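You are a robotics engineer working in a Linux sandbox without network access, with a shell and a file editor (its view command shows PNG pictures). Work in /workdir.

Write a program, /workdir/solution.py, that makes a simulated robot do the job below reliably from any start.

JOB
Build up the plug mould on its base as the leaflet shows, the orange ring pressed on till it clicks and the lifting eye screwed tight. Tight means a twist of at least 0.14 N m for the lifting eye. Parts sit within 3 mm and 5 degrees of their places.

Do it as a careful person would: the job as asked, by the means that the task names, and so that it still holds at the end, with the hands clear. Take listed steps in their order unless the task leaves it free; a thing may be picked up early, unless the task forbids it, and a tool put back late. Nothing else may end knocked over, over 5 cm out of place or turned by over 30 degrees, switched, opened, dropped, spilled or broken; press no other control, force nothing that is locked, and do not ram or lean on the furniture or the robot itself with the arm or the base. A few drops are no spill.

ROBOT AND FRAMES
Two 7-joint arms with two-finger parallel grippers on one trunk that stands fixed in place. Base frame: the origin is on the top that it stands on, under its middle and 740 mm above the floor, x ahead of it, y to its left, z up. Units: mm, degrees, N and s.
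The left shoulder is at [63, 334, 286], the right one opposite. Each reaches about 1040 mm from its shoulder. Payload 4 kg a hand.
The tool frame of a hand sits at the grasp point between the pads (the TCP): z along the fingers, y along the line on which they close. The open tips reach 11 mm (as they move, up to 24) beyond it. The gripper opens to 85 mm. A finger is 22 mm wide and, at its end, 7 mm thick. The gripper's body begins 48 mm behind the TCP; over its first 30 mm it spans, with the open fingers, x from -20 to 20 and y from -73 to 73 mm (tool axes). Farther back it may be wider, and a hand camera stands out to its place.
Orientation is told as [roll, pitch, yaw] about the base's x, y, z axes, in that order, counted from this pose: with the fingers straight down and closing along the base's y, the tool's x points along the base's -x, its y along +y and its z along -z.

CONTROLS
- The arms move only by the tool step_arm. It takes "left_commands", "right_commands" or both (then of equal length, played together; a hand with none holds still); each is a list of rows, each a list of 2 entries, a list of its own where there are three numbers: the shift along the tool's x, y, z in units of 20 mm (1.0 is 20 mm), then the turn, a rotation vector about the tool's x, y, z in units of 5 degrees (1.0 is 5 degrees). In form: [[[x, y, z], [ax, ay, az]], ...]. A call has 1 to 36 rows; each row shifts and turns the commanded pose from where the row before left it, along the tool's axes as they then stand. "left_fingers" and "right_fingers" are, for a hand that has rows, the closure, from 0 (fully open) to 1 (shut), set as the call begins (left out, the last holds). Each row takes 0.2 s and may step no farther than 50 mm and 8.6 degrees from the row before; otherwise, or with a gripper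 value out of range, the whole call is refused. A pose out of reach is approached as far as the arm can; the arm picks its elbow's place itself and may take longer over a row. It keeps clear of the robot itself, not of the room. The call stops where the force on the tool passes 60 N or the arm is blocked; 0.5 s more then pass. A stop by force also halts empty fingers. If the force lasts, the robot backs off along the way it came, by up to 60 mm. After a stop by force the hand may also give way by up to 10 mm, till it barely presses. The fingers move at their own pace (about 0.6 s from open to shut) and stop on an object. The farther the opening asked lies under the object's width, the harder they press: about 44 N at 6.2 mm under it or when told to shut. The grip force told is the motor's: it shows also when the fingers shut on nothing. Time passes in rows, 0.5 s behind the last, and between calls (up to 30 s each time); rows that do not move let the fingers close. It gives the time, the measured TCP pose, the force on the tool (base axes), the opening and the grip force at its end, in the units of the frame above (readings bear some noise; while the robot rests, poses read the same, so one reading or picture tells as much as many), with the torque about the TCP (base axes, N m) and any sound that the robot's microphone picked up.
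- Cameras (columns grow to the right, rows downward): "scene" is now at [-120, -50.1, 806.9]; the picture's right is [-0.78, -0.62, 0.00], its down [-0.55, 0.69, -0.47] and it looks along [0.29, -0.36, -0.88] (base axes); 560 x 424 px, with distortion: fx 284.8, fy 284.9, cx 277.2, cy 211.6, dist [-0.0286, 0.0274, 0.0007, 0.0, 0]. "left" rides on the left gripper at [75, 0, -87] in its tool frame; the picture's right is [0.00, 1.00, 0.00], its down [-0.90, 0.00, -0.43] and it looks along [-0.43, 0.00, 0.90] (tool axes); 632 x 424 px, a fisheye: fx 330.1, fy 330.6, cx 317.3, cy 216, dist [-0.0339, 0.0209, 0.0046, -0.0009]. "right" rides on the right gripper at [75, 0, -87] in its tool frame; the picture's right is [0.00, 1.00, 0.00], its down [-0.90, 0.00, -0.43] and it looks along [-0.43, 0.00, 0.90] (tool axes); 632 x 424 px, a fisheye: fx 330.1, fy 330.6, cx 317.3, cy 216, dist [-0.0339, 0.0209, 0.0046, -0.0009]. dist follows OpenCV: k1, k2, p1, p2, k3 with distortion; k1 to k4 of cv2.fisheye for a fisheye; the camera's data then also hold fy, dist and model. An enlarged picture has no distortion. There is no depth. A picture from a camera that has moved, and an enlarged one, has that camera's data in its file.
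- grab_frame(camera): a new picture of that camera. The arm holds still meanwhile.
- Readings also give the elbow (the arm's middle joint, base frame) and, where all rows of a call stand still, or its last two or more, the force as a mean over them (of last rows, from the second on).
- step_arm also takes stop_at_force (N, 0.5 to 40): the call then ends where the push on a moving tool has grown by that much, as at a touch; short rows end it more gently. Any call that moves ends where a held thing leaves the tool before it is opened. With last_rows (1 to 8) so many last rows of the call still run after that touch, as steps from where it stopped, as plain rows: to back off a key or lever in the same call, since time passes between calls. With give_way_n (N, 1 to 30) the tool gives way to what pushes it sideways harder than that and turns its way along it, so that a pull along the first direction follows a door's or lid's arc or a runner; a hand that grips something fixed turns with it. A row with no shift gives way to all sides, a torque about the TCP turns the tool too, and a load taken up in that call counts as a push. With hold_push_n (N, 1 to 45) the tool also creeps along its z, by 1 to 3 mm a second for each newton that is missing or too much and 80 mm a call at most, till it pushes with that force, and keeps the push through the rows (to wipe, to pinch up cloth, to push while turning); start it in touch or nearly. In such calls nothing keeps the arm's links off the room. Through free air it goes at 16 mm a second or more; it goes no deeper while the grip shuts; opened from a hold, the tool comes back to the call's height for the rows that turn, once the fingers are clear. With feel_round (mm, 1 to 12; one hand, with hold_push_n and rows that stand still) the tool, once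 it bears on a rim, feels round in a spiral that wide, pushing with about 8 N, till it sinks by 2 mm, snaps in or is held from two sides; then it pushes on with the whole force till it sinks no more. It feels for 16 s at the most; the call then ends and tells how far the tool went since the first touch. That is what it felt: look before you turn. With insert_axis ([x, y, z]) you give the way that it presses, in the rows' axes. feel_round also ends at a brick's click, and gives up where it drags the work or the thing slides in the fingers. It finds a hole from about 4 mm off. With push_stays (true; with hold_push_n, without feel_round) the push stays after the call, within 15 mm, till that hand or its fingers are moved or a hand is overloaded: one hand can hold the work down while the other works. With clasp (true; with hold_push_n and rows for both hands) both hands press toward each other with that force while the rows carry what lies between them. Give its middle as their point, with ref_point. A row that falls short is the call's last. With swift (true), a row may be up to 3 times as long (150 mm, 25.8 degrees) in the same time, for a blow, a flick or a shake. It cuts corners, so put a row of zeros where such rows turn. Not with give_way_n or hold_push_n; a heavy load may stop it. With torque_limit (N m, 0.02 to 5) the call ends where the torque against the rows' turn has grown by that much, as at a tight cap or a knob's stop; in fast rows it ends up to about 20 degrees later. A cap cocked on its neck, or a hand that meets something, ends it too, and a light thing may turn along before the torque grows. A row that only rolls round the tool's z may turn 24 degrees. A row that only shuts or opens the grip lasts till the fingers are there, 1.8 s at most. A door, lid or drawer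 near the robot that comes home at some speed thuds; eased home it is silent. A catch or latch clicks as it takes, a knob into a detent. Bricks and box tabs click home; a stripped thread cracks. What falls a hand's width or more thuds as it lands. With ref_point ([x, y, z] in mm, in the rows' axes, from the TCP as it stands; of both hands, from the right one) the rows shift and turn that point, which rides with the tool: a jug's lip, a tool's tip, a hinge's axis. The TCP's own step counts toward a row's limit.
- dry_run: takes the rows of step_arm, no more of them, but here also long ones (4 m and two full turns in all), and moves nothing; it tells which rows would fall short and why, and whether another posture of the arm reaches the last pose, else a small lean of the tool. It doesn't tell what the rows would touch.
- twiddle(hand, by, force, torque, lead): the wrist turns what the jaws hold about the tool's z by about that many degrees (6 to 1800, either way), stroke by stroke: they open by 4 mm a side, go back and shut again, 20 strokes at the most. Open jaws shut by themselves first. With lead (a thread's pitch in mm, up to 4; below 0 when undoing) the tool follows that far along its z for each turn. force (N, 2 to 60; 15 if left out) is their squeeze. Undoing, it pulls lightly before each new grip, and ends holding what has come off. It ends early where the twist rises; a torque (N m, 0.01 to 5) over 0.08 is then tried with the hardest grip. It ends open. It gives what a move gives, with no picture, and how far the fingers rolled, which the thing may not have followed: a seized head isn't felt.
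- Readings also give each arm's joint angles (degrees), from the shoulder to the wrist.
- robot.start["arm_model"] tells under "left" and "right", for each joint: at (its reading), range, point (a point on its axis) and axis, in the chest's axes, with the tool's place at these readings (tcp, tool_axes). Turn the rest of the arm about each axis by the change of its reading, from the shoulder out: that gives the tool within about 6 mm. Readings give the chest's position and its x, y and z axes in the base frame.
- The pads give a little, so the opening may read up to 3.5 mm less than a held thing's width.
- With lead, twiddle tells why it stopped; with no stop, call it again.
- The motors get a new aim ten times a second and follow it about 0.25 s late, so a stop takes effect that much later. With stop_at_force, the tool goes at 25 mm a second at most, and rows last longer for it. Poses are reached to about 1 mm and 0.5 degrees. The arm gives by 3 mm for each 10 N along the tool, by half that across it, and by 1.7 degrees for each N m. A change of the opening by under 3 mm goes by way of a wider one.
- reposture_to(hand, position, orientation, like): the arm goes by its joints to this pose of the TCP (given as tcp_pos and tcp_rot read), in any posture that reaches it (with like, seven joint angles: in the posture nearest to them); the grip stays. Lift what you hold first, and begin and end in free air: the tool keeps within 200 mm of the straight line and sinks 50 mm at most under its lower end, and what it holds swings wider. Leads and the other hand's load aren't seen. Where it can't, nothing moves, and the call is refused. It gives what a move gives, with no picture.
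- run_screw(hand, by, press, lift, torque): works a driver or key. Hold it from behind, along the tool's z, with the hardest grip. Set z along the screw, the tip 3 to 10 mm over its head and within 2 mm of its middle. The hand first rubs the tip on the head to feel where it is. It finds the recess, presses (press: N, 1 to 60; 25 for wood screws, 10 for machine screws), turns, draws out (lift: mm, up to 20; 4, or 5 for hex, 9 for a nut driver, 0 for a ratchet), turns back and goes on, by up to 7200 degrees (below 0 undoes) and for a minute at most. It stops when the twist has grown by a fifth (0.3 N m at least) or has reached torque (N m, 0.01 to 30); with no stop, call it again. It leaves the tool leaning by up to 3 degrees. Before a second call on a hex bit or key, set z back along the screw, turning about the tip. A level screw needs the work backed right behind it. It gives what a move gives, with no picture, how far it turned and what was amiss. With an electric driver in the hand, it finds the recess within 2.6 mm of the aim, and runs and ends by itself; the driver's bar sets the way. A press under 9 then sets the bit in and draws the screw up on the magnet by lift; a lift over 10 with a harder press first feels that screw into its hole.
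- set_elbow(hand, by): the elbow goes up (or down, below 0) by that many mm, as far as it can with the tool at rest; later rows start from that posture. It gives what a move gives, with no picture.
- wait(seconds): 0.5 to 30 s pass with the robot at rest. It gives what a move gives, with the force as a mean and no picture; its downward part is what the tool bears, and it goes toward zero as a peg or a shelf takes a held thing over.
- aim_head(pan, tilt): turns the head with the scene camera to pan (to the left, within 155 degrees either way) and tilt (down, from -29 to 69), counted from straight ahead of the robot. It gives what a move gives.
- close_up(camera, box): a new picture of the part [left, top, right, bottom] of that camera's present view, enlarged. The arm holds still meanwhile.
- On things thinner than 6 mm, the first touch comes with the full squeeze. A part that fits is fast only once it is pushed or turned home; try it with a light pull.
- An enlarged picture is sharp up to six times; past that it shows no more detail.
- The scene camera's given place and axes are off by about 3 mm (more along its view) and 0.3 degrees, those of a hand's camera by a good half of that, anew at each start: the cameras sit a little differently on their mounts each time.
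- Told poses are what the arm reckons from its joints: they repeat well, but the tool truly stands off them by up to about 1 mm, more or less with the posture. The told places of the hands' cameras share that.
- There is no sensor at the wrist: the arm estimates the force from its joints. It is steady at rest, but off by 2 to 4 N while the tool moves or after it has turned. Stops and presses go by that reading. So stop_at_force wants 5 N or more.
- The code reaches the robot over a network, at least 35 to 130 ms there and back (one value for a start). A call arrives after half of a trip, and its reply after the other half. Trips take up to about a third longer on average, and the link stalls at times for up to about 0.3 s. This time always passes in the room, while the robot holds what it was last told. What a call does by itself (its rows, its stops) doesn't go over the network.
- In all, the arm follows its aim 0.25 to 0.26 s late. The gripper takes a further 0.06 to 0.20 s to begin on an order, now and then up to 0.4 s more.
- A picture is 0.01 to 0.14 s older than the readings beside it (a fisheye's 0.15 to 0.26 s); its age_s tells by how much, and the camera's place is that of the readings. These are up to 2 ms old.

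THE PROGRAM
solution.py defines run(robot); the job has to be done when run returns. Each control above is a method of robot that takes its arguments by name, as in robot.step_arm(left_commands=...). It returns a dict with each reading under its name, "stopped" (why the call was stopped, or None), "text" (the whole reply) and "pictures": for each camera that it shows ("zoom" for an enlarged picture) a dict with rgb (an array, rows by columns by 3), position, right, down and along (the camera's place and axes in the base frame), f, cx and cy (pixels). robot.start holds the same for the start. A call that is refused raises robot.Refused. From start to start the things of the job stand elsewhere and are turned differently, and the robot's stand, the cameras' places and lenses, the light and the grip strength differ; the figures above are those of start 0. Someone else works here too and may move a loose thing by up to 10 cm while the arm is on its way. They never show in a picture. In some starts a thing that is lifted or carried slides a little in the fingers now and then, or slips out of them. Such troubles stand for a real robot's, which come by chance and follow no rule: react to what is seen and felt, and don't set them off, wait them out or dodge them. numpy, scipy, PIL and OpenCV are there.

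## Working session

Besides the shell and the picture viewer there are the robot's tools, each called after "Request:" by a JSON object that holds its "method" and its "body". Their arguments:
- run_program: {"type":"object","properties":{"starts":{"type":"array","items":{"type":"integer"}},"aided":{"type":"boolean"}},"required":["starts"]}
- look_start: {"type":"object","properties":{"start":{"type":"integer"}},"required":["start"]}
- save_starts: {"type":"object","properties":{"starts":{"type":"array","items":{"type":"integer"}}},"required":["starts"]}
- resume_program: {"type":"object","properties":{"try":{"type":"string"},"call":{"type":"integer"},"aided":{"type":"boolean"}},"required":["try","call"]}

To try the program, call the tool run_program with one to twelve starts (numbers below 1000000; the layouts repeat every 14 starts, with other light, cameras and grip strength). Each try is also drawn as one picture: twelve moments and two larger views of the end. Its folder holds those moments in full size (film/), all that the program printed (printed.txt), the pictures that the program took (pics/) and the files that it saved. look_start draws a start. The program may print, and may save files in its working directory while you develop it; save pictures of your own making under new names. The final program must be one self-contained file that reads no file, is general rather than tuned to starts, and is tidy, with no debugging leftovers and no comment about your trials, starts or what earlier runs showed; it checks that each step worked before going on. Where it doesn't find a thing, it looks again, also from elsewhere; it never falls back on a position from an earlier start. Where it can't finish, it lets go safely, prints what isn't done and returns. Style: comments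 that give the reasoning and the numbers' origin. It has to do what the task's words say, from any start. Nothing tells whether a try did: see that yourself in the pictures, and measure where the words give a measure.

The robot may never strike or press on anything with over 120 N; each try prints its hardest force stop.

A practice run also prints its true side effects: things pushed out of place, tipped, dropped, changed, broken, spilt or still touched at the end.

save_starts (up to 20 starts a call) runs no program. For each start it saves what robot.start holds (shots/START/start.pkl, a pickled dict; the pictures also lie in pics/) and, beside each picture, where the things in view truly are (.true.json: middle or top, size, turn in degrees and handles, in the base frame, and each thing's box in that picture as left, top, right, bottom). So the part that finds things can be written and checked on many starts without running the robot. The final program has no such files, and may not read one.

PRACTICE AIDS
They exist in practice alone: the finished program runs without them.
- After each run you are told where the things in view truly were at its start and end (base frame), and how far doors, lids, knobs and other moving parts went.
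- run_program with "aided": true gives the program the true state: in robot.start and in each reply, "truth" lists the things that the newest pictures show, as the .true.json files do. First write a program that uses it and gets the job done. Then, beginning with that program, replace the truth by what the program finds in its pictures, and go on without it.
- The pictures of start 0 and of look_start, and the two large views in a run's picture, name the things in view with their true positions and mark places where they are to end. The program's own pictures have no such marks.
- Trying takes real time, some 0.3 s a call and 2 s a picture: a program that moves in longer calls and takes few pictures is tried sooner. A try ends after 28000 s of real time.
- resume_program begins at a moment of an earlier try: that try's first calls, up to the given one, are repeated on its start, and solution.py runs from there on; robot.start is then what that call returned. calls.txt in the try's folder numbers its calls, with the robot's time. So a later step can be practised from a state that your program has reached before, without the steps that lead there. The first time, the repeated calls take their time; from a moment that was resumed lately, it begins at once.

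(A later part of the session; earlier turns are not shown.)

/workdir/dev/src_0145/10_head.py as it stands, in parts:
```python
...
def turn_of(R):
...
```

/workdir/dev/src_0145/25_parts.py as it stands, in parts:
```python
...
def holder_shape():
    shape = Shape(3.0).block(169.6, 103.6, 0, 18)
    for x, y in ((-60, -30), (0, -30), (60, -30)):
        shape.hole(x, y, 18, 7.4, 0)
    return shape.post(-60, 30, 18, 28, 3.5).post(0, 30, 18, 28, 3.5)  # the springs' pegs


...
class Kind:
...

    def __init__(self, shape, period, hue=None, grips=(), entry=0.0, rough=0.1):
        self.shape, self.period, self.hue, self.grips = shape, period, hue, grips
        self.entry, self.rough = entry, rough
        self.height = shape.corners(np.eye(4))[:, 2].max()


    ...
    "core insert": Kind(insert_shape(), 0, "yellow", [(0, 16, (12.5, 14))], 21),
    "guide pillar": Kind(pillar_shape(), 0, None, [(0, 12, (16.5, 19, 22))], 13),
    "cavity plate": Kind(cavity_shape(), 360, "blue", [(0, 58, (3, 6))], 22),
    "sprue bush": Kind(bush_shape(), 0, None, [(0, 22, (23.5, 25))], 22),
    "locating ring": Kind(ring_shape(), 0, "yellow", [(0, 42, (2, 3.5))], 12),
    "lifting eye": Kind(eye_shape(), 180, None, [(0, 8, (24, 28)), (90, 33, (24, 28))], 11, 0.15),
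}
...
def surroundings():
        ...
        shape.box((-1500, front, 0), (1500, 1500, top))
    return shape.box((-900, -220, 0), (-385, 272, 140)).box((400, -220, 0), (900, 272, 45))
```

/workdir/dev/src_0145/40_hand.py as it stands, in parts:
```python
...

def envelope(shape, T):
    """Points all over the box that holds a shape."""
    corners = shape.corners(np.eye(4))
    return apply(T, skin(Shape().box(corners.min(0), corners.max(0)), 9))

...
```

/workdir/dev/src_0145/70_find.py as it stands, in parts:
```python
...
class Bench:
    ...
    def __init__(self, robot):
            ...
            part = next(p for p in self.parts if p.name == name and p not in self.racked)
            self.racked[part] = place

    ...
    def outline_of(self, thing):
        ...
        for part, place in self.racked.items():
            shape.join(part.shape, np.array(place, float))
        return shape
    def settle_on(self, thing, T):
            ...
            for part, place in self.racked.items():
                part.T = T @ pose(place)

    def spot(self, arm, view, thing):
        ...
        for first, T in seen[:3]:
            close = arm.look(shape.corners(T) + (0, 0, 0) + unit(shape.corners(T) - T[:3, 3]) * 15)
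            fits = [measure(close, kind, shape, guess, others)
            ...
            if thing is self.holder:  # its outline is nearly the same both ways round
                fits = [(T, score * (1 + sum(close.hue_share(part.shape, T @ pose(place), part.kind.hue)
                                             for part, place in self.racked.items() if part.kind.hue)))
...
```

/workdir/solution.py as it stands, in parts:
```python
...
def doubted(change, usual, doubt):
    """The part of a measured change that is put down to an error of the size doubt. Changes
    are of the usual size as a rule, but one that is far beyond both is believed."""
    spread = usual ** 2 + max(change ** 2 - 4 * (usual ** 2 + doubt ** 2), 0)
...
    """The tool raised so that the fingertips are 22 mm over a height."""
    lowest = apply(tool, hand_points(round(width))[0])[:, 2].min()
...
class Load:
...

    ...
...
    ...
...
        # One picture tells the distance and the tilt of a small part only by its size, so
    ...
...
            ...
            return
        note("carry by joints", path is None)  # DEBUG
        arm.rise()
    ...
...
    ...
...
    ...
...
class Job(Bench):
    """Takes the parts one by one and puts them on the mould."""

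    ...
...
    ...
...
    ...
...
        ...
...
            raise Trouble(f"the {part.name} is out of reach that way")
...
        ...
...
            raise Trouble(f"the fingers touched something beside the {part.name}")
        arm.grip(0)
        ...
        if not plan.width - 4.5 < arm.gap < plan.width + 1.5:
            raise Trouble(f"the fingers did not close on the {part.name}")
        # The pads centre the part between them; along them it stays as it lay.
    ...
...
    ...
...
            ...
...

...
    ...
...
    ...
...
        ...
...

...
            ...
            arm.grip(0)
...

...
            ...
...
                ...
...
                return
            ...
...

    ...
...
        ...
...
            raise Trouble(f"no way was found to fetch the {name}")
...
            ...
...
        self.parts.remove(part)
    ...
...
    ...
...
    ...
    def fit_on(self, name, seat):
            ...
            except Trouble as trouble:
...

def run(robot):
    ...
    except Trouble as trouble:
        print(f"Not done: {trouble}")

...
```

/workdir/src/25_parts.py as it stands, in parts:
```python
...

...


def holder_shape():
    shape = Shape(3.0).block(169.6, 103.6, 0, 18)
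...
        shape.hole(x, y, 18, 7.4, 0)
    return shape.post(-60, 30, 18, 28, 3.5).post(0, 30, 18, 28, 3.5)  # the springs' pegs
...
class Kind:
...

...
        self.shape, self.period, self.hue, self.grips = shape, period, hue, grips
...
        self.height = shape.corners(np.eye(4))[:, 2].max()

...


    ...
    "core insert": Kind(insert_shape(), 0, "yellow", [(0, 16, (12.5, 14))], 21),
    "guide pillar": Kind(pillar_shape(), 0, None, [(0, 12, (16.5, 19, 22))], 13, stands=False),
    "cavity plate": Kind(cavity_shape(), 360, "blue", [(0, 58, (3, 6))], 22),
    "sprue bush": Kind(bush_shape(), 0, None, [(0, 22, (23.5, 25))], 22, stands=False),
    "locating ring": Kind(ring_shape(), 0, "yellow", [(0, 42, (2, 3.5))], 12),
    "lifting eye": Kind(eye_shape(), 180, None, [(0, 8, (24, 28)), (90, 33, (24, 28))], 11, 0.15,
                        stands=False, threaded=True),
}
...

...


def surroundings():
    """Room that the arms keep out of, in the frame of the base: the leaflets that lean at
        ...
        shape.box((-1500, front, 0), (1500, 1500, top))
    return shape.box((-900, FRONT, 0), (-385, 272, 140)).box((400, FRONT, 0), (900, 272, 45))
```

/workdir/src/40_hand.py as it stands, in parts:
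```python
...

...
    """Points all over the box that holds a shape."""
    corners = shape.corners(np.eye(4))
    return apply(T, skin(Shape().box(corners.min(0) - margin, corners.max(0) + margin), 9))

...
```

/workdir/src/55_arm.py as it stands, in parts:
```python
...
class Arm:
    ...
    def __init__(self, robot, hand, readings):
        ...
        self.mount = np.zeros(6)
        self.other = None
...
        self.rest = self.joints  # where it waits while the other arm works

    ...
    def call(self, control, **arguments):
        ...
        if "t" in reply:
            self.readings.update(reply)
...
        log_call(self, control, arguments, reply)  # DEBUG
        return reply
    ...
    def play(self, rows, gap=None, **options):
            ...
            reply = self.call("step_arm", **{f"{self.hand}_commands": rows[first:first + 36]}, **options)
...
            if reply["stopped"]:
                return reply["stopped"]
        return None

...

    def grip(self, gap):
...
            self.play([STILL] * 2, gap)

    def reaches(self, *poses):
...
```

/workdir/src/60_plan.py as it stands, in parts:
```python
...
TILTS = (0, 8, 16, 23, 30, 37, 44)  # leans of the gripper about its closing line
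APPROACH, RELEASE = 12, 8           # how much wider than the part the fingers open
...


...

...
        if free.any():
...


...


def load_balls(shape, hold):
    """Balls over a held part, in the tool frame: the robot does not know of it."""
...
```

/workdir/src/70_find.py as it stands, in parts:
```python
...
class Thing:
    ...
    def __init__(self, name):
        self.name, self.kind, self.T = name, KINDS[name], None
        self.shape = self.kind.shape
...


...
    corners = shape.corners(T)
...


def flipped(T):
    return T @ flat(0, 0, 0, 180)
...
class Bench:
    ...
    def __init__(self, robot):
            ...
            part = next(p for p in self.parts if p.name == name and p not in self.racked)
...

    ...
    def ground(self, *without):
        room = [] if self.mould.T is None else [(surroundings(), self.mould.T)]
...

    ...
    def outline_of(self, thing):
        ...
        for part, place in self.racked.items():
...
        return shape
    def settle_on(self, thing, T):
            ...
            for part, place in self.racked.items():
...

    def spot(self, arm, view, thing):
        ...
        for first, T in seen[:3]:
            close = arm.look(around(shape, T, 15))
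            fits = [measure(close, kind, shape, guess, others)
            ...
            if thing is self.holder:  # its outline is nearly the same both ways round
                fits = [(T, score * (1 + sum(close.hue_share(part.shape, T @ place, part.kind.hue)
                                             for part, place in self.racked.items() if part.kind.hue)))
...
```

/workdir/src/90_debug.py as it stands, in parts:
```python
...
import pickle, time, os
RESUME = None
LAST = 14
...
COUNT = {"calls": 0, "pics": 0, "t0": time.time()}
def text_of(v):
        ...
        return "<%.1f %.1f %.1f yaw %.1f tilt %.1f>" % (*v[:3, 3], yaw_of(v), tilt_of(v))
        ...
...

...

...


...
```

```bash
cd /workdir
cp -r src dev/src_0145 && python3 - <<'E'
p='src/60_plan.py'; s=open(p).read()
a=s.index('Plan = collections'); b=s.index('def load_balls')
s=s[:a]+'''def hold_costs(arms, options, places, extra, ground, near=None):
    """The cost for each arm, grasp and place of the part, with the fingers opened by extra.
    near is the ground for the hand, where the part itself belongs to it."""
    tools = np.array([places @ grasp for grasp, _, _ in options])
    costs = np.array([[hand_cost(near or ground, row, width, width + extra)
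                       for row, (_, width, _) in zip(tools, options)]] * len(arms))
    for arm, cost in zip(arms, costs):
        free = np.isfinite(cost)
        if free.any():
            cost[free] += column_cost(arm, ground, tools[free])
    return costs


# A part is taken at part.T @ spin @ grasp and goes to place, in the frame of host. Without
# a host, the place is on the bench.
Plan = collections.namedtuple("Plan", "cost part arm width grasp spin host place")


'''+s[b:]
s=s.replace('''APPROACH, RELEASE = 12, 8           # how much wider than the part the fingers open
''','''APPROACH, RELEASE = 12, 8           # how much wider than the part the fingers open
SWEEP = 40                          # the same, to turn back past the eye's 33 mm ring
''')
open(p,'w').write(s)

p='src/55_arm.py'; s=open(p).read()
s=s.replace('''        self.other = None
''','''        self.other = None
        self.sounds = ""
''')
s=s.replace('''            self.readings.update(reply)
''','''            self.readings.update(reply)
        self.sounds += f" {reply.get('heard', '')}"
''')
s=s.replace('''            if reply["stopped"]:
                return reply["stopped"]
''','''            if "left the tool" in (reply["stopped"] or ""):
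                raise Trouble("the part has slipped out of the fingers")
            if reply["stopped"]:
                return reply["stopped"]
''')
s=s.replace('''    def grip(self, gap):
        self.play([STILL] * 2, gap)
''','''    def grip(self, gap):
        if abs(gap - self.gap) > 1:
            self.play([STILL] * 2, gap)
''')
open(p,'w').write(s)

p='src/70_find.py'; s=open(p).read()
s=s.replace('''        self.shape = self.kind.shape

''','''        self.shape = self.kind.shape
        self.confirmed = False  # whether a second search found it at the same place

''')
s=s.replace("self.racked[part] = place","self.racked[part] = pose(place)")
s=s.replace("shape.join(part.shape, np.array(place, float))","shape.join(part.shape, place[:3, 3])")
s=s.replace("part.T = T @ pose(place)","part.T = T @ place").replace("T @ pose(place), part.kind.hue","T @ place, part.kind.hue")
s=s.replace('''        room = [] if self.mould.T is None else [(surroundings(), self.mould.T)]
        return Ground(room + self.solids(*without))''','''        room = [] if self.mould.T is None else [(surroundings(), self.mould.T)]
        foot = Shape().post(0, 0, 0, 30, 55)  # of the robot's trunk
        return Ground([(foot, np.eye(4)), *room, *self.solids(*without)])''')
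s=s.replace("shape.corners(T) + (0, 0, 0) + unit(shape.corners(T) - T[:3, 3]) * 15)","around(shape, T, 15))")
s=s.replace('''def flipped(T):''','''def around(shape, T, margin):
    """Points that frame a thing with a margin."""
    corners = shape.corners(T)
    return corners + margin * unit(corners - corners.mean(0))


def flipped(T):''')
open(p,'w').write(s)
E
cat > src/75_load.py <<'E'

# ---------------------------------------------------------------- a part in the fingers

def doubted(change, usual, doubt):
    """The part of a measured change that is put down to an error of the size doubt. Changes
    are of the usual size as a rule, but one that is far beyond both is believed."""
    spread = usual ** 2 + max(change ** 2 - 4 * (usual ** 2 + doubt ** 2), 0)
    return change * doubt ** 2 / (spread + doubt ** 2)


def hover(tool, width, top):
    """The tool raised so that the fingertips are 22 mm over a height."""
    lowest = apply(tool, hand_points(round(width))[0])[:, 2].min()
    return raised(tool, max(top + 22 - lowest, 0))


class Load:
    """A part that an arm holds. hold is its pose in the tool frame."""

    def __init__(self, arm, part, width, hold):
        self.arm, self.part, self.width, self.hold = arm, part, width, hold

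    @property
    def T(self):
        return self.arm.tool @ self.hold

    @property
    def lost(self):
        return self.arm.gap < self.width - 4.5  # the pads give by up to 3.5 mm

    def tool_for(self, T):
        return T @ inverse(self.hold)

    def seen(self, hiders=()):
        """The part's pose as the camera shows it. Between flat pads it can only slide along
        them and swing about the closing line."""
        if self.lost:
            raise Trouble(f"the {self.part.name} has slipped out of the fingers")
        pads, shape = self.arm.tool @ pose((0, 0, tip(self.width) - 6)), self.part.shape
        for slide, swing, step in ((4, 9, 1), (14, 24, 1.6)):
            view = self.arm.look(around(shape, self.T, 4 + slide))
            T, score = seek(view, shape, self.T, (slide, 0, slide, 0, swing, 0),
                            (step, 1, step, 1, 1.5 * step, 1),
                            (slide / 2, 0.25, slide / 2, 0.25, swing / 2, 0.25), pads, hiders, 5)
            show("held " + self.part.name, view, [(shape, T)])  # DEBUG
            note("held", self.part.name, (inverse(self.arm.tool) @ T - self.hold)[:3, 3], turn_of(inverse(self.arm.tool) @ T @ inverse(self.hold))[1], score, self.arm.gap)  # DEBUG
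            if score > 0.6:
                break
        return T, score, view.camera[:3, 3]

    def measure(self):
        """Finds how the part sits in the fingers now."""
        T, score, eye = self.seen()
        if score < 0.4:
            raise Trouble(f"the {self.part.name} sits askew in the fingers")
        # One picture tells the distance and the tilt of a small part only by its size, so
        # these count only as far as they stand out from the doubt about that size.
        tool, kind = self.arm.tool, self.part.kind
        middle = (0, 0, kind.height / 2)
        sight = apply(T, middle) - eye
        depth = (apply(T, middle) - apply(self.T, middle)) @ unit(sight)
        tilt = turn_of(inverse(tool) @ T @ inverse(self.hold))[1]
        size = np.ptp(kind.shape.corners(np.eye(4)), axis=0)
        T = moved(T, (0, 0, 0, 0, -doubted(tilt, 1.0, np.degrees(2 * kind.rough / size.max())), 0),
                  pose(apply(T, middle), tool[:3, :3]))
        T = shifted(T, -unit(sight) * doubted(depth, 0.7, norm(sight) * kind.rough / size[:2].max()))
        self.hold = inverse(tool) @ T

    def carry(self, end, ground):
        """To a tool pose: on a low path with the part upright, or else high and by the joints."""
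        arm = self.arm
        path = carry_path(arm, arm.tool, end, self.part.shape, self.hold, ground)
        if path is not None and arm.reaches(*path[::2], end):
            arm.move(raised(arm.tool, max(path[0, 2, 3] - arm.tool[2, 3], 0)), *path[1:], end)
            return
        note("carry by joints", path is None)  # DEBUG
        arm.rise()
        aloft = arm.aloft(end)
        cost, joints = arm.strain(np.array([aloft, end]), ground)
        arm.swing(aloft, joints[cost.sum(1).argmin(), 0])
        arm.move(raised(end, 30), end)

    def outlook(self, host, place, ground):
        """A pose near the part's place from which the camera sees the host past the part."""
        arm, shape = self.arm, self.part.shape
        over = raised(self.tool_for(host.T @ place), self.part.kind.entry + 20)
        points = np.vstack([envelope(shape, self.hold), *hand_points(round(self.width))])
        best = (-np.inf, over)
        for along, across in itertools.product((0, -35, 35), (0, -35, 35, -70, 70)):
            aside = along * unit(over[:3, 0] * (1, 1, 0)) + across * over[:3, 1]
            way = np.array([shifted(over, share * aside) for share in np.linspace(0, 1, 6)])
            tool = raised(way[-1], max(0, 20 - ground.above(ground.body, way[1:], points).min()))
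            _, edges, _, _, weights = arm.view(arm.lens, tool, [(shape, self.hold)]).edges(host.shape, host.T)
            upper = edges[:, 2] > place[2, 3] - 15  # the edges that belong to the part's seat
            merit = (3 * np.log(min(weights[upper].sum(), 260) + 1) - norm(aside) / 70
                     - arm.strain(tool[None], ground, load_balls(shape, self.hold))[0].min())
            if merit > best[0]:
                best = merit, tool
        return best[1]

    def lower(self, goal, beyond=1.5):
        """Lowers the part toward goal till it touches; tells how far it stays above that. A
        push of some 20 N makes parts slide in the fingers, and the reading is off by up to 4."""
        arm, tool, left = self.arm, self.tool_for(goal), np.inf
        for _ in range(6):
            touched = arm.feel(raised(tool, -beyond), force=11, stride=2)
            before, left = left, arm.tool[2, 3] - tool[2, 3]
            note("down", bool(touched), arm.tool[:3, 3] - tool[:3, 3], turn_of(arm.tool @ inverse(tool)), arm.read("contact_force"))  # DEBUG
            if not touched or left < 1.5 or left > before - 1.5:
                break
            # After a stop the hand has given way to the side, so it goes on from there.
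            tool = shifted(tool, (arm.tool[:3, 3] - tool[:3, 3]) * (1, 1, 0))
        return left

    def feel_round(self):
        """Lets the robot search for the guide on whose rim the part has come down."""
        self.arm.play([STILL] * 3, feel_round=4, hold_push_n=9, insert_axis=(-self.arm.tool[2, :3]).tolist())

    def release(self):
        """Opens and rises straight up, past the part."""
        arm, top = self.arm, self.part.shape.corners(self.T)[:, 2].max()
        arm.grip(self.width + RELEASE)
        arm.move(hover(arm.tool, self.width, top), stride=12)
        arm.grip(OPEN)
E
cat > src/80_job.py <<'E'

# ---------------------------------------------------------------- the job

PITCH = 1.25   # of the eye's M8 thread
THREAD = 7.5   # how far over its place the eye stands when its thread takes
TIGHT = 0.14   # N m, as the task asks


class Job(Bench):
    """Takes the parts one by one and puts them on the mould."""

    def __init__(self, robot):
        super().__init__(robot)
        self.load = None
        self.shunned = []  # plans that have not worked out

    # ---- choosing a way

    def stations(self, part):
        """Free places where a part can wait for another grasp, the nearest first: the host,
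        and the part's poses there for twelve turns about its axis."""
        turns = spins(30)
        if part.kind.stands:
            ground, points = self.ground(part), envelope(part.shape, np.eye(4), 12)
            spots = np.array([self.mould.T @ flat(x, y) @ turns
                              for x in range(-300, 331, 45) for y in range(-135, 200, 45)])
            inland = (apply(inverse(self.mould.T), (spots[..., :3, :3] @ points.T + spots[..., :3, 3:])
                            .swapaxes(2, 3))[..., 1].min(2) > FRONT + 20)
            free = inland & np.array([ground.above(ground.body, row, points * (1, 1, 0)) > -1 for row in spots])
            middle = (part.T[:2, 3] + self.mould.T[:2, 3]) / 2
            order = np.argsort(norm(spots[:, 0, :2, 3] - middle))
            return None, [spots[n][free[n]] for n in order if free[n].any()]
        height = dict(RACK)[part.name][2]
        taken = [place[:2, 3] for other, place in self.racked.items() if other is not part]
        return self.holder, [flat(x, y, height) @ turns for x, y in SOCKETS
                             if all(norm(spot - (x, y)) > 1 for spot in taken)]

    def plan(self, part, seat):
        """The best way to bring a part to its seat, or else to a station on the way."""
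        kind, ground = part.kind, self.ground(part)
        options, own = list(grasps(kind)), spins(kind.period)
        take = hold_costs(self.arms, options, part.T @ own, APPROACH, ground, self.ground())
        for old in self.shunned:
            if old.part is part:
                take[self.arms.index(old.arm), [apart(old.grasp, o[0])[1] < 10 for o in options]] += 1.5
        if kind.threaded:  # it goes in at any turn, and needs room for half a turn clockwise
            places = pose(seat) @ spins(0)
            put = hold_costs(self.arms, options, self.mould.T @ places, SWEEP, ground)
            put = np.max([np.roll(put, n, 2) for n in range(len(places) // 2 + 1)], 0)
        else:
            places = pose(seat) @ own
            put = hold_costs(self.arms, options, self.mould.T @ places, RELEASE, ground)
        grasping = np.array([cost for _, _, cost in options])
        first, last = take.min(2) + grasping, put.min(2) + grasping

        def best(costs, host, places, extra=0):
            a, g, p = np.unravel_index((first[..., None] + costs).argmin(), costs.shape)
            return Plan(first[a, g] + costs[a, g, p] + extra, part, self.arms[a], options[g][1],
                        options[g][0], own[take[a, g].argmin()], host, places[p])

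        plan = best(put, self.mould, places)
        useful = np.isfinite(first).any(0) | np.isfinite(last).any(0)
        if plan.cost > 3.5 and np.isfinite(first).any() and np.isfinite(last).any():
            host, spots = self.stations(part)
            for count, places in enumerate(spots):
                via = np.full((*first.shape, len(places)), np.inf)
                via[:, useful] = hold_costs(self.arms, list(itertools.compress(options, useful)),
                                            host.T @ places if host else places, APPROACH, ground)
                onward = (via + last[..., None]).min((0, 1))
                onward = np.array([min(cost for cost, other in zip(onward, places)
                                       if kind.alike(place, other)) for place in places])
                plan = min(plan, best(via + onward, host, places, 1.0), key=lambda p: p.cost)
                if plan.cost < 2 + count / 6:
                    break
        return plan

    # ---- taking and putting

    def pick(self, plan):
        """Takes a part; tells whether it was where it was thought to be."""
        arm, part = plan.arm, plan.part
        take = part.T @ plan.spin @ plan.grasp
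        high = hover(take, plan.width, part.shape.corners(part.T)[:, 2].max())
        aloft = arm.aloft(high)
        cost, joints = arm.strain(np.array([aloft, high, take]), self.ground(part))
        self.travel(arm, aloft, joints[cost.sum(1).argmin(), 0])
        if not arm.reaches(high, take):
            raise Trouble(f"the {part.name} is out of reach that way")
        arm.move(high)

        view = arm.look(around(part.shape, part.T, 14))
        T, score = measure(view, part.kind, part.shape, part.T, self.solids(part), 5)
        note("seen", part.name, T, "moved", T[:3, 3] - part.T[:3, 3], score)  # DEBUG
        show("seen " + part.name, view, [(part.shape, T)])  # DEBUG
        # A plate that has been pushed along its length still matches by half.
        if score < (0.35 if part.confirmed else 0.65):
            self.find_again(part)
            return False
        part.T = levelled(T, part.T)
        take = raised(part.T, np.clip(T[2, 3] - part.T[2, 3], -1.5, 1.5)) @ plan.spin @ plan.grasp
        arm.move(raised(take, high[2, 3] - take[2, 3] - 12), gap=plan.width + APPROACH)
        if arm.feel(take, force=12):
            raise Trouble(f"the fingers touched something beside the {part.name}")
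        arm.grip(0)
        note("grip", arm.gap, arm.read("contact_force"), apart(arm.tool, take))  # DEBUG
        if not plan.width - 4.5 < arm.gap < plan.width + 1.5:
            raise Trouble(f"the fingers did not close on the {part.name}")
        # The pads centre the part between them; along them it stays as it lay.
        slip = (inverse(arm.tool) @ take)[:3, 3] * (1, 0, 1)
        self.load = Load(arm, part, plan.width, pose(slip) @ inverse(plan.grasp))
        self.racked.pop(part, None)
        part.confirmed = False
        arm.move(raised(arm.tool, 25), stride=8)
        return True

    def sight(self, arm, host, place, part, T):
        """The pose of the host as this arm's camera and readings have it near a place, seen
        past a part at T; and the picture."""
        seat, hiders = place[:3, 3], [(part.shape, T)]
        _, points, _, _, _ = arm.view(arm.lens).edges(host.shape, host.T, hiders)
        frame = apply(host.T, points[norm(points - seat) < 100])
        view = arm.look(frame if self.load else np.vstack([frame, around(part.shape, T, 10)]))
        found, score = seek(view, host.shape, host.T, (4, 4, 2, 0, 0, 0), (1.3, 1.3, 2, 1, 1, 1),
                            (2, 2, 1, 0.25, 0.25, 0.5), host.T @ pose(seat), hiders)
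        note(host.name, apply(found, seat) - apply(host.T, seat), turn_of(inverse(host.T) @ found), score)  # DEBUG
        show(host.name, view, [(host.shape, found)])  # DEBUG
        return found if score > 0.35 else host.T, view

    def insert(self, host, place):
        """Brings the load home onto a place; tells its pose there."""
        load, arm, kind = self.load, self.load.arm, self.load.part.kind
        ground = self.ground(load.part)
        outlook = load.outlook(host, place, ground)
        load.carry(outlook, ground)
        for attempt in range(3):
            load.measure()
            goal = self.sight(arm, host, place, load.part, load.T)[0] @ place
            over = raised(load.tool_for(goal), (kind.entry if host is self.mould else 14) + 4)
            arm.move(raised(over, max(arm.tool[2, 3] - over[2, 3], 0)), over, stride=20)
            # A part that has slid deep into the fingers falls the last bit along its guides.
            short = THREAD if kind.threaded and host is self.mould else np.clip(
                -ground.room(load.tool_for(goal)[None], load.width)[0][0], 0, kind.entry / 2)
            left = load.lower(raised(goal, short), 5 if kind.threaded else 1.5)
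            if left > 2 and attempt:
                load.feel_round()
                left = load.lower(raised(goal, short))
            T, score, eye = load.seen([(host.shape, goal @ inverse(place))])
            middle = (0, 0, kind.height / 2)
            slid = norm(np.cross(apply(T, middle) - apply(load.T, middle), unit(apply(T, middle) - eye)))
            note("home", left, short, slid)  # DEBUG
            if left < 2 and slid < 2:
                return goal
            arm.move(raised(arm.tool, outlook[2, 3] - arm.tool[2, 3]), outlook, stride=8)
        raise Trouble(f"the {load.part.name} does not go home")

    def set_down(self, host, place):
        """Leaves the load at a station."""
        load, part = self.load, self.load.part
        if host:
            self.insert(host, place)
            self.racked[part] = place
        else:
            load.carry(raised(load.tool_for(place), 25), self.ground(part))
            load.measure()
            load.arm.move(raised(load.tool_for(place), 8))
            load.lower(place)
        part.T, self.load = host.T @ place if host else place, None
        load.release()

    def check(self, arm, part, place):
        """Looks whether a part is on its place. If it is stuck above, that becomes its pose."""
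        goal = self.mould.T @ place
        mould, view = self.sight(arm, self.mould, place, part, goal)
        reach = part.kind.entry / 2
        T, score = seek(view, part.shape, raised(mould @ place, reach), (0, 0, reach + 2, 0, 0, 0), (1,) * 6,
                        (0.3, 0.3, 30, 0.5, 0.5, 0.5), mould @ place, [(self.mould.shape, mould)])
        high = T[2, 3] - (mould @ place)[2, 3]
        note("placed", part.name, T[:3, 3] - (mould @ place)[:3, 3], tilt_of(inverse(mould) @ T), score)  # DEBUG
        show("placed " + part.name, view, [(part.shape, T)])  # DEBUG
        part.T = raised(goal, high) if score > 0.45 else None
        return score > 0.45 and high < 3

    # ---- the ring and the eye

    def click(self, goal):
        """Pushes the held ring on till it is heard to snap."""
        load = self.load
        for beyond in (4, 8):
            if "snap" not in load.arm.sounds:
                load.arm.feel(raised(load.tool_for(goal), -beyond), force=4 * beyond, stride=1)
        if "snap" not in load.arm.sounds:
            raise Trouble("the ring has not clicked")

    def stroke(self, axis, stride):
        """Turns the held eye by half a turn about axis, lets go, and tells whether it is tight.
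        The wrist's torque reading drifts by 0.35 N m over such a turn, so the twist is taken
        from how the reading falls as the fingers open."""
        arm, wide = self.load.arm, self.load.width + SWEEP
        start, turned = inverse(axis) @ arm.tool, 0

        def way(first, last):
            return [axis @ flat(0, 0, -PITCH * a / 360, -a) @ start for a in np.linspace(first, last, 13)[1:]]

        for _ in range(4):
            stopped = arm.play(arm.rows(way(turned, 180), 30, stride), torque_limit=0.45)
            turned = 90 + wrap(-yaw_of(inverse(axis) @ arm.tool @ inverse(start)) - 90)
            if stopped:  # the arm has eased off; against the seat, 4 degrees give some 0.4 N m
                arm.play(arm.rows(way(turned, turned + 4)[-1:], 30, stride) + [STILL])
                turned += 4
            twist = arm.read("torque")[2]
            note("stroke", turned, bool(stopped), arm.read("torque"), arm.read("contact_force"), arm.gap, arm.joints)  # DEBUG
            arm.grip(wide)
            twist -= arm.read("torque")[2]
            note("twist", twist)  # DEBUG
            if twist > 2 * TIGHT or turned > 170:
                return twist > 2 * TIGHT
            arm.grip(0)
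        raise Trouble("the eye does not turn")

    def screw(self, goal):
        """Screws the eye in by half turns; after each it looks the same to the fingers."""
        load, arm, part = self.load, self.load.arm, self.load.part
        grasp = inverse(load.hold)
        high = THREAD
        for _ in range(20):
            tight = self.stroke(goal, 8 if high > 2 else 5)
            self.load = None
            guess = raised(goal, high - PITCH / 2) @ flat(0, 0, 0, yaw_of(inverse(goal) @ load.T))
            view = arm.look(around(part.shape, guess, 15))
            T, score = seek(view, part.shape, guess, (2, 2, 2, 0, 0, 15), (1, 1, 1, 1, 1, 3),
                            (0.7, 0.7, 2, 0.3, 0.3, 10))
            note("eye", T[:3, 3] - goal[:3, 3], tilt_of(T), score)  # DEBUG
            show("eye", view, [(part.shape, T)])  # DEBUG
            if score < 0.5:
                raise Trouble("the eye is not in its hole")
            high = T[2, 3] - goal[2, 3]
            if tight:
                if high > 2.5:
                    raise Trouble("the eye has jammed in its thread")
                return
            back = yaw_of(inverse(goal) @ T) % 180 - 180 if wrap(yaw_of(inverse(goal) @ T), 180) > 0 else -180
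            arm.move(*(raised(goal, high) @ flat(0, 0, 0, a) @ grasp for a in np.linspace(-180, 0, 13)[1:]), turning=8)
            arm.grip(0)
            self.load = load
        raise Trouble("the eye does not get tight")

    # ---- one step of the leaflet

    def attempt(self, name, seat):
        """One go at a step; tells whether the part is on."""
        plans = [self.plan(part, seat) for part in self.parts if part.name == name and part.T is not None]
        if not plans:
            self.search(self.overview(), 340, [part for part in self.parts if part.name == name])
            return False
        plan = min(plans, key=lambda plan: plan.cost)
        log_plan(self, plan)  # DEBUG
        if not np.isfinite(plan.cost):
            raise Trouble(f"no way was found to fetch the {name}")
        self.shunned.append(plan)
        if not self.pick(plan):
            self.shunned.pop()
            return False
        part, arm, load = plan.part, plan.arm, self.load
        if plan.host is not self.mould:
            self.set_down(plan.host, plan.place)
            self.shunned.clear()
            return False
        arm.sounds = ""
        goal = self.insert(self.mould, plan.place)
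        if name == "locating ring":
            self.click(goal)
        if part.kind.threaded:
            self.screw(goal)
            load.arm.move(hover(arm.tool, load.width, goal[2, 3] + part.kind.height), stride=12)
        else:
            part.T, self.load = goal, None
            load.release()
            if not self.check(arm, part, plan.place):
                raise Trouble(f"the {name} is not on its place")
        self.parts.remove(part)
        self.mould.shape.join(part.shape, seat)
        return True

    def find_again(self, part, near=None):
        """Searches where a part was, and then all over the bench."""
        thing = self.holder if part in self.racked else part
        was, thing.T = part.T, None
        self.search([(was[:3, 3] if near is None else near) * (1, 1, 0), *self.overview()], 340, [thing])
        part.confirmed = part.T is not None and norm(part.T[:3, 3] - was[:3, 3]) < 4

    def recover(self):
        """Frees the hands after a trouble."""
        load = self.load
        if load and load.lost:
            self.load = None
            load.arm.grip(OPEN)
            if STOP_AT_DROP: raise SystemExit  # DEBUG
            self.find_again(load.part, load.T[:3, 3])
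        elif load:
            arm, ground = load.arm, self.ground(load.part)
            host, spots = self.stations(load.part)
            places = np.concatenate(spots)
            costs = hold_costs([arm], [(inverse(load.hold), load.width, 0)],
                               host.T @ places if host else places, RELEASE, ground)[0, 0]
            self.set_down(host, places[(costs + np.arange(len(places)) / 200).argmin()])
        for arm in self.arms:
            if arm.tool[2, 3] < ALOFT - 5:
                arm.grip(min(arm.gap + 4, OPEN))
                arm.rise()

    def fit_on(self, name, seat):
        for _ in range(8):
            try:
                self.recover()
                if self.attempt(name, np.array(seat, float)):
                    return
            except Trouble as trouble:
                print(f"Trying again: {trouble}")
                note("TROUBLE", trouble)  # DEBUG
        raise Trouble(f"the {name} could not be put on")


def run(robot):
    job = Job(robot)
    try:
        if job.mould.T is None:
            job.survey()
        for name, seat in LEAFLET[job.done:LAST]:
            checkpoint(job)  # DEBUG
            job.fit_on(name, seat)
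            job.done += 1
        checkpoint(job)  # DEBUG
        job.recover()
    except Trouble as trouble:
        print(f"Not done: {trouble}")
E
python3 - <<'E'
p='/workdir/src/25_parts.py'; s=open(p).read()
s=s.replace('''    def __init__(self, shape, period, hue=None, grips=(), entry=0.0, rough=0.1):
        self.shape, self.period, self.hue, self.grips = shape, period, hue, grips
        self.entry, self.rough = entry, rough
        self.height = shape.corners(np.eye(4))[:, 2].max()
''','''    def __init__(self, shape, period, hue=None, grips=(), entry=0.0, rough=0.1, stands=True, threaded=False):
        self.shape, self.period, self.hue, self.grips = shape, period, hue, grips
        self.entry, self.rough, self.stands, self.threaded = entry, rough, stands, threaded
        self.height = shape.corners(np.eye(4))[:, 2].max()

    def alike(self, A, B):
        """Whether two turns about the upright leave it looking the same."""
        return not self.period or abs(wrap(yaw_of(A) - yaw_of(B), self.period)) < 1
''')
s=s.replace("(16.5, 19, 22))], 13)","(16.5, 19, 22))], 13, stands=False)").replace("(23.5, 25))], 22)","(23.5, 25))], 22, stands=False)").replace("11, 0.15)","11, 0.15,\n                        stands=False, threaded=True)")
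s=s.replace('''    for x, y in ((-60, -30), (0, -30), (60, -30)):
        shape.hole''','''    for x, y in SOCKETS:
        shape.hole''').replace('''def holder_shape():''','''SOCKETS = ((-60, -30), (0, -30), (60, -30))  # the holder's wide holes


def holder_shape():''')
s=s.replace('''def surroundings():''','''FRONT = -220  # the bench's front edge, in the frame of the base


def surroundings():''').replace("(-900, -220, 0)","(-900, FRONT, 0)").replace("(400, -220, 0)","(400, FRONT, 0)")
open(p,'w').write(s)
p='/workdir/src/40_hand.py'; s=open(p).read()
s=s.replace('''def envelope(shape, T):''','''def envelope(shape, T, margin=0):''').replace("Shape().box(corners.min(0), corners.max(0)), 9)","Shape().box(corners.min(0) - margin, corners.max(0) + margin), 9)")
open(p,'w').write(s)
p='/workdir/src/90_debug.py'; s=open(p).read()
a=s.index('def log_plan'); b=s.index('def show')
s=s[:a]+'''def log_plan(job, plan):
    take, put = plan.part.T @ plan.spin @ plan.grasp, (plan.host.T if plan.host else np.eye(4)) @ plan.place @ plan.grasp
    note("PLAN", plan.part.name, "to", plan.host.name if plan.host else "bench", plan.place, plan.arm.hand, "cost", float(plan.cost), "width", plan.width,
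         "tilt %.0f" % np.degrees(np.arcsin(plan.grasp[2, 0])), "z %.1f" % plan.grasp[2, 3],
         "yaw %.0f>%.0f" % (yaw_of(take @ pose(rot=DOWN)), yaw_of(put @ pose(rot=DOWN))))


'''+s[b:]
s=s.replace("RESUME = None","RESUME = None\nLAST = 14\nSTOP_AT_DROP = False").replace("if isinstance(v, (np.ndarray, list, tuple)):","if isinstance(v, np.ndarray) and not v.ndim:\n        v = float(v)\n    if isinstance(v, (np.ndarray, list, tuple)):")
s=s.replace("job.racked[job.parts[-1]] = place","job.racked[job.parts[-1]] = place if np.ndim(place) == 2 else pose(place)")
open(p,'w').write(s)
E
python3 build.py; cat dev/t_plan.py
```

```text
1970 lines
"""offline: plans for all 14 layouts from the truth"""
import sys,json,glob,time
exec(open('/workdir/solution.py').read())
BASE={0:(222,-401,90),1:(222,-401,90),2:(222,-401,90),3:(272,-351,90),4:(222,-401,90),5:(272,-351,90),6:(512,-339,135.7),7:(222,-401,90),8:(222,-301,90),9:(512,-339,135.7),10:(272,-251,90),11:(222,-401,90),12:(222,-401,90),13:(222,-301,90)}
def world(s):
    class R: start=pickle.load(open(f'/workdir/shots/{s}/start.pkl','rb'))
    job=Job(R); job.done=0; tr={}
    for f in glob.glob(f'/workdir/shots/{s}/pics/*.true.json'):
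        for t in json.load(open(f))['things']: tr[(t['name'],*t['centre'][:2])]=t
    job.mould.T=flat(BASE[s][0],BASE[s][1],0,BASE[s][2]); tr=list(tr.values())
    b=next(t for t in tr if t['name']=='sprue bush'); job.settle_on(job.holder,flat(*b['centre'][:2],0,b['yaw'])@flat(-60,30))
    for p in job.parts:
        if p.T is None:
            t=next((t for t in tr if t['name']==p.name),None)
            if t: tr.remove(t); p.T=flat(*t['centre'][:2],0,t['yaw'])
    job.choose_rest(job.arms[0],[0]); job.choose_rest(job.arms[1],[60,45,30,15,0])
    return job
if __name__=='__main__':
  for s in map(int,sys.argv[1:]):
    job=world(s); out=[]; t0=time.time()
    for name,seat in LEAFLET:
        seat=np.array(seat,float); opts=[]
        for part in (p for p in job.parts if p.name==name and p.T is not None):
            f=plans(job.arms,part.kind,part.T,job.ground(),job.mould.T@pose(seat),0 if 'eye' in name else part.kind.period,job.ground(part))
            opts+=[(p.cost,part,p) for p in f[:1]]
        if opts:
            c,part,p=min(opts,key=lambda o:o[0]); out.append('%s:%s%+.0f/%.1f'%(name.split()[-1 if 'plate' not in name else 0][:4],p.arm.hand[0],np.degrees(np.arcsin(p.grasp[2,0])),c))
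        else: part=next(p for p in job.parts if p.name==name); out.append(name.upper()+('?' if part.T is None else '!'))
        job.parts.remove(part); job.racked.pop(part,None); job.mould.shape.join(part.shape,seat)
    print(s,' '.join(out),'%.0fs'%(time.time()-t0),flush=True)
```

```bash
cd /workdir && python3 - <<'E'
p='dev/t_plan.py'; s=open(p).read()
a=s.index("        seat=np.array(seat,float); opts=[]"); b=s.index("        job.parts.remove(part)")
s=s[:a]+'''        seat=np.array(seat,float)
        for leg in range(3):
            opts=[job.plan(p,seat) for p in job.parts if p.name==name and p.T is not None]
            if not opts: part=next(p for p in job.parts if p.name==name); out.append(name.upper()+'?'); break
            p=min(opts,key=lambda o:o.cost); part=p.part
            out.append('%s:%s%+.0f/%.1f'%(name.split()[-1 if 'plate' not in name else 0][:4],p.arm.hand[0],np.degrees(np.arcsin(p.grasp[2,0])),p.cost)+('w%d'%p.width if 'eye' in name else ''))
            if p.host is job.mould or not np.isfinite(p.cost): break
            part.T=p.host.T@p.place if p.host else p.place; out[-1]+='>>'+text_of(part.T)
            job.racked.pop(part,None)
            if p.host: job.racked[part]=p.place
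'''+s[b:]
open(p,'w').write(s)
E
(OMP_NUM_THREADS=1 python3 dev/t_plan.py 0 1 2 3 4 5 6 > /tmp/a.txt 2>&1 &  OMP_NUM_THREADS=1 python3 dev/t_plan.py 7 8 9 10 11 12 13 > /tmp/b.txt 2>&1; wait); cat /tmp/a.txt /tmp/b.txt
```

```text
0 ejec:r-23/2.1 spri:l+30/1.9 spri:r-30/3.3 bloc:r-16/0.6 bloc:l+0/0.5 core:r-23/1.5 inse:l+16/0.3 inse:l+16/0.2 pill:l+23/0.7 pill:l-8/0.1 cavi:r-23/1.3 bush:l+16/0.4 ring:l+16/0.3 eye:r+30/3.3w33 7s
1 ejec:r-23/2.1 spri:l+30/1.9 spri:r-30/3.1 bloc:r-16/0.6 bloc:l+0/0.5 core:r+8/2.5>><312.0 -611.0 0.0 yaw -150.0 tilt 0.0> core:r+23/1.3 inse:l+16/0.3 inse:l+16/0.2 pill:r-16/0.6 pill:l-8/0.1 cavi:r-23/1.3 bush:l+16/0.4 ring:l+16/0.3 eye:r+37/3.5w33 8s
2 ejec:r+30/2.2 spri:l+30/1.9 spri:l+0/2.3 bloc:r-16/0.6 bloc:l+8/0.5 core:r+23/2.2 inse:l+16/0.3 inse:l+16/0.2 pill:l+23/0.7 pill:l-8/0.3 cavi:l-44/inf bush:l+16/0.4 ring:l+16/0.3 eye:r+37/3.8w33 8s
3 ejec:r+30/2.4 spri:l+30/1.8 spri:l+8/0.2 bloc:l+16/0.2 bloc:l+0/0.0 core:r-16/1.3 inse:l+8/0.1 inse:l+8/0.1 pill:l+16/0.2 pill:l+0/0.0 cavi:r-16/1.0 bush:l+8/0.1 ring:l+8/0.1 eye:l+0/0.1w8 7s
4 ejec:r+30/2.4 spri:l+30/1.9 spri:r-30/3.0 bloc:r-16/0.6 bloc:l+0/0.5 core:r+23/1.8 inse:l+16/0.3 inse:l+16/0.2 pill:r-16/0.5 pill:l-8/0.1 cavi:r-23/1.3 bush:l+16/0.4 ring:l+16/0.3 eye:r+37/3.5w33 8s
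5 ejec:l+37/1.7 spri:l+30/1.8 spri:l-8/0.7 bloc:l+16/0.2 bloc:l+0/0.0 core:r+16/2.2 inse:l+8/0.1 inse:l+8/0.1 pill:l+16/0.2 pill:l+0/0.0 cavi:r-23/2.2 bush:l+8/0.1 ring:l+8/0.1 eye:l+0/0.5w8 7s
6 ejec:r+0/0.5 spri:r-8/0.3 spri:l+23/0.5 bloc:r+0/0.0 bloc:r+0/0.0 core:r+0/0.0 inse:r+8/0.1 inse:r-8/0.1 pill:r+8/0.1 pill:r-8/0.2 cavi:r+0/0.0 bush:r-8/0.3 ring:r+8/0.1 eye:r-16/1.1w33 8s
7 ejec:r+30/2.5 spri:r+23/2.6 spri:l+44/6.1>><222.0 -251.0 0.0 yaw -0.0 tilt 0.0> spri:l+0/2.3 bloc:r-16/0.6 bloc:l+0/0.5 core:r+23/2.3 inse:l+16/0.3 inse:l-16/0.5 pill:l+23/0.7 pill:l-16/1.4 cavi:r-23/1.3 bush:l+16/0.4 ring:l+16/0.3 eye:r+44/4.6w33 9s
8 ejec:l+37/1.8 spri:l-8/1.2 spri:l-16/1.5 bloc:l+8/0.4 bloc:l+0/0.0 core:r+8/2.4>><357.0 -421.0 0.0 yaw 90.0 tilt 0.0> core:l+23/0.6 inse:l+0/0.0 inse:l+0/0.0 pill:l+16/0.4 pill:l-8/0.3 cavi:r-23/4.1>><132.0 -511.0 0.0 yaw 60.0 tilt 0.0> cavi:l+37/1.7 bush:l+0/0.0 ring:l-8/0.1 eye:l+0/0.5w8 9s
9 ejec:r+0/0.5 spri:r+8/0.2 spri:l+23/0.5 bloc:r+0/0.0 bloc:r+0/0.0 core:r+0/0.0 inse:r+8/0.1 inse:r+8/0.1 pill:r+8/0.1 pill:r-8/0.1 cavi:r+0/0.0 bush:r-8/0.3 ring:r+0/0.0 eye:r-16/0.5w8 8s
10 ejec:r-16/1.8 spri:l+8/0.2 spri:l+8/0.2 bloc:l+0/0.0 bloc:l+0/0.0 core:r-16/1.1 inse:l+0/0.0 inse:l+0/0.0 pill:l+0/0.0 pill:l+0/0.0 cavi:r+37/3.9 bush:l+8/0.1 ring:l+0/0.0 eye:l+37/3.5w33 8s
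11 ejec:r+30/2.2 spri:l+30/2.2 spri:r-30/3.6 bloc:r-16/0.6 bloc:l+0/0.5 core:r-23/1.5 inse:l+16/0.3 inse:l+16/0.2 pill:l+23/0.7 pill:l-16/0.6 cavi:r-30/1.8 bush:l+16/0.4 ring:l+16/0.4 eye:r+37/3.7w33 8s
12 ejec:r+0/2.8>><357.0 -431.0 0.0 yaw 120.0 tilt 0.0> ejec:l+23/1.0 spri:l+30/1.9 spri:l+0/2.3 bloc:r-16/0.6 bloc:l+0/0.5 core:r-23/1.5 inse:l+16/0.3 inse:l+16/0.2 pill:r-16/0.5 pill:l-8/0.1 cavi:r-23/1.3 bush:l+16/0.4 ring:l+16/0.3 eye:r+37/3.4w33 8s
13 ejec:r+8/2.7>><357.0 -376.0 0.0 yaw 120.0 tilt 0.0> ejec:l+16/1.0 spri:l-8/1.2 spri:l-8/1.3 bloc:l+8/0.4 bloc:l+0/0.0 core:l+37/1.7 inse:l+0/0.0 inse:l+0/0.0 pill:l+16/0.4 pill:l-8/0.1 cavi:r-23/3.7>><132.0 -511.0 0.0 yaw 60.0 tilt 0.0> cavi:l+37/1.7 bush:l+0/0.0 ring:l-8/0.4 eye:l+16/1.1w33 10s
```

```bash
cd /workdir && cat > dev/t_eye.py <<'E'
import sys; sys.argv=sys.argv; __name__='x'
exec(open('/workdir/dev/t_plan.py').read())
np.set_printoptions(precision=1,suppress=True,linewidth=200)
for s in map(int,sys.argv[2:]):
    job=world(s); n=int(sys.argv[1])
    for name,seat in LEAFLET[:n]:
        part=next(p for p in job.parts if p.name==name); job.parts.remove(part); job.racked.pop(part,None); job.mould.shape.join(part.shape,np.array(seat,float))
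    name,seat=LEAFLET[n]; part=next(p for p in job.parts if p.name==name); kind=part.kind; ground=job.ground(part)
    options=list(grasps(kind)); own=spins(kind.period)
    take=hold_costs(job.arms,options,part.T@own,APPROACH,ground,job.ground()).min(2)
    if kind.threaded:
        put=hold_costs(job.arms,options,job.mould.T@pose(seat)@spins(0),SWEEP,ground); put=np.max([np.roll(put,n,2) for n in range(13)],0).min(2)
    else: put=hold_costs(job.arms,options,job.mould.T@pose(seat)@own,RELEASE,ground).min(2)
    print(s,text_of(part.T),'hand',job.arms[0].linkage.hand,job.arms[0].linkage.shoulder, job.arms[0].linkage.upper+job.arms[0].linkage.fore)
    for a in (0,1):
        print(' ',job.arms[a].hand,'take',take[a].reshape(2,13,-1).min(2).tolist().__repr__().replace('inf','-') if 0 else str(take[a].reshape(2,13,-1).min(2)).replace('\n',' ').replace('inf',' - '))
        print(' ',job.arms[a].hand,'put ',str(put[a].reshape(2,13,-1).min(2)).replace('\n',' ').replace('inf',' - '))
E
python3 dev/t_eye.py 13 0 7 10; python3 dev/t_eye.py 10 2
```

```text
0 <81.7 -123.4 7.0 yaw 99.0 tilt 0.0> hand 309.50016155084626 [ 59.9 330.  285.7] 735.280439374204
  left take [[ -   -   -   -  0.9 0.2 0.  0.1 0.9 1.2 1.3  -   - ]  [0.  0.  0.  0.  0.  0.1 0.3 0.1 0.  0.  0.  0.  0.1]]
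  left put  [[ -   -   -   -   -   -   -   -   -   -   -   -   - ]  [ -   -   -   -   -   -   -   -   -   -   -   -   - ]]
  right take [[ -   -   -   -   -  1.   -  0.9 0.7 1.3 1.9  -   - ]  [0.  0.  0.  0.2 0.8  -   -   -  1.3 0.6 0.4 0.6 0.8]]
  right put  [[0.5 0.9 1.4  -   -   -   -   -   -   -  1.8 1.4 1.2]  [0.5 0.9 1.4  -   -   -   -   -   -   -  1.8 1.4 1.2]]
7 <26.0 -125.0 7.0 yaw 89.0 tilt 0.0> hand 309.500129240689 [ 60.1 330.  285.9] 735.1518634161654
  left take [[ -   -   -   -  1.  0.6 0.4 0.5 1.5  -   -   -   - ]  [0.5 0.6 0.6 0.7 0.9  -   -   -  0.9 0.7 0.6 0.6 0.6]]
  left put  [[ -   -   -   -   -   -   -   -   -   -   -   -   - ]  [ -   -   -   -   -   -   -   -   -   -   -   -   - ]]
  right take [[ -   -   -   -   -   -   -  1.   -   -   -   -   - ]  [0.6 1.1  -   -   -   -   -   -   -   -   -  2.1 1.5]]
  right put  [[0.5 0.9 1.4  -   -   -   -   -   -   -  1.8 1.4 1.2]  [0.5 0.9  -   -   -   -   -   -   -   -   -  1.4 1.2]]
10 <94.2 -33.4 7.0 yaw 114.0 tilt 0.0> hand 309.5002746363997 [ 60.  329.9 285.7] 735.2282500526654
  left take [[0.9  -   -   -   -   -   -   -   -   -   -   -  1.9]  [0.8 1.   -   -   -   -   -   -   -   -   -  1.4 1.5]]
  left put  [[0.6 0.7 0.7 0.5 0.  0.  0.  0.  0.  0.2 0.7 0.7 0.6]  [0.6 0.7 0.7 0.5 0.  0.  0.  0.  0.  0.2 0.7 0.7 0.6]]
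  right take [[ -   -   -   -   -   -   -   -   -   -   -   -   - ]  [0.8 1.   -   -   -   -   -   -   -   -   -  1.5 1.5]]
  right put  [[0.  0.  0.  0.  0.  0.  0.  0.9 1.  1.  1.1 1.1 1.2]  [0.  0.  0.  0.  0.  0.  0.  0.9 1.  1.  1.1 1.1 1.2]]
2 <41.0 -503.0 0.0 yaw 69.0 tilt 0.0> hand 309.50008077543697 [ 60.  330.  285.9] 735.2086660837401
  left take [[ -   -   -   -   -   -   -   -   -   -   -   -   - ]  [ -   -   -   -   -   -   -   -   -   -   -   -   - ]]
  left put  [[ -   -   -   -   -   -   -  1.  0.2 0.3 0.4 0.8 1. ]  [1.  0.8 0.7 0.9 1.2 2.6  -   -   -   -   -   -   - ]]
  right take [[ -   -   -   -   -   -   -   -   -   -   -   -   - ]  [ -   -   -   -   -   -   -   -   -   -   -   -   - ]]
  right put  [[0.  0.  0.  0.2 0.8  -   -   -   -   -   -   -   - ]  [ -   -   -   -   -   -   -   -  1.2 0.6 0.5 0.6 0.8]]
```

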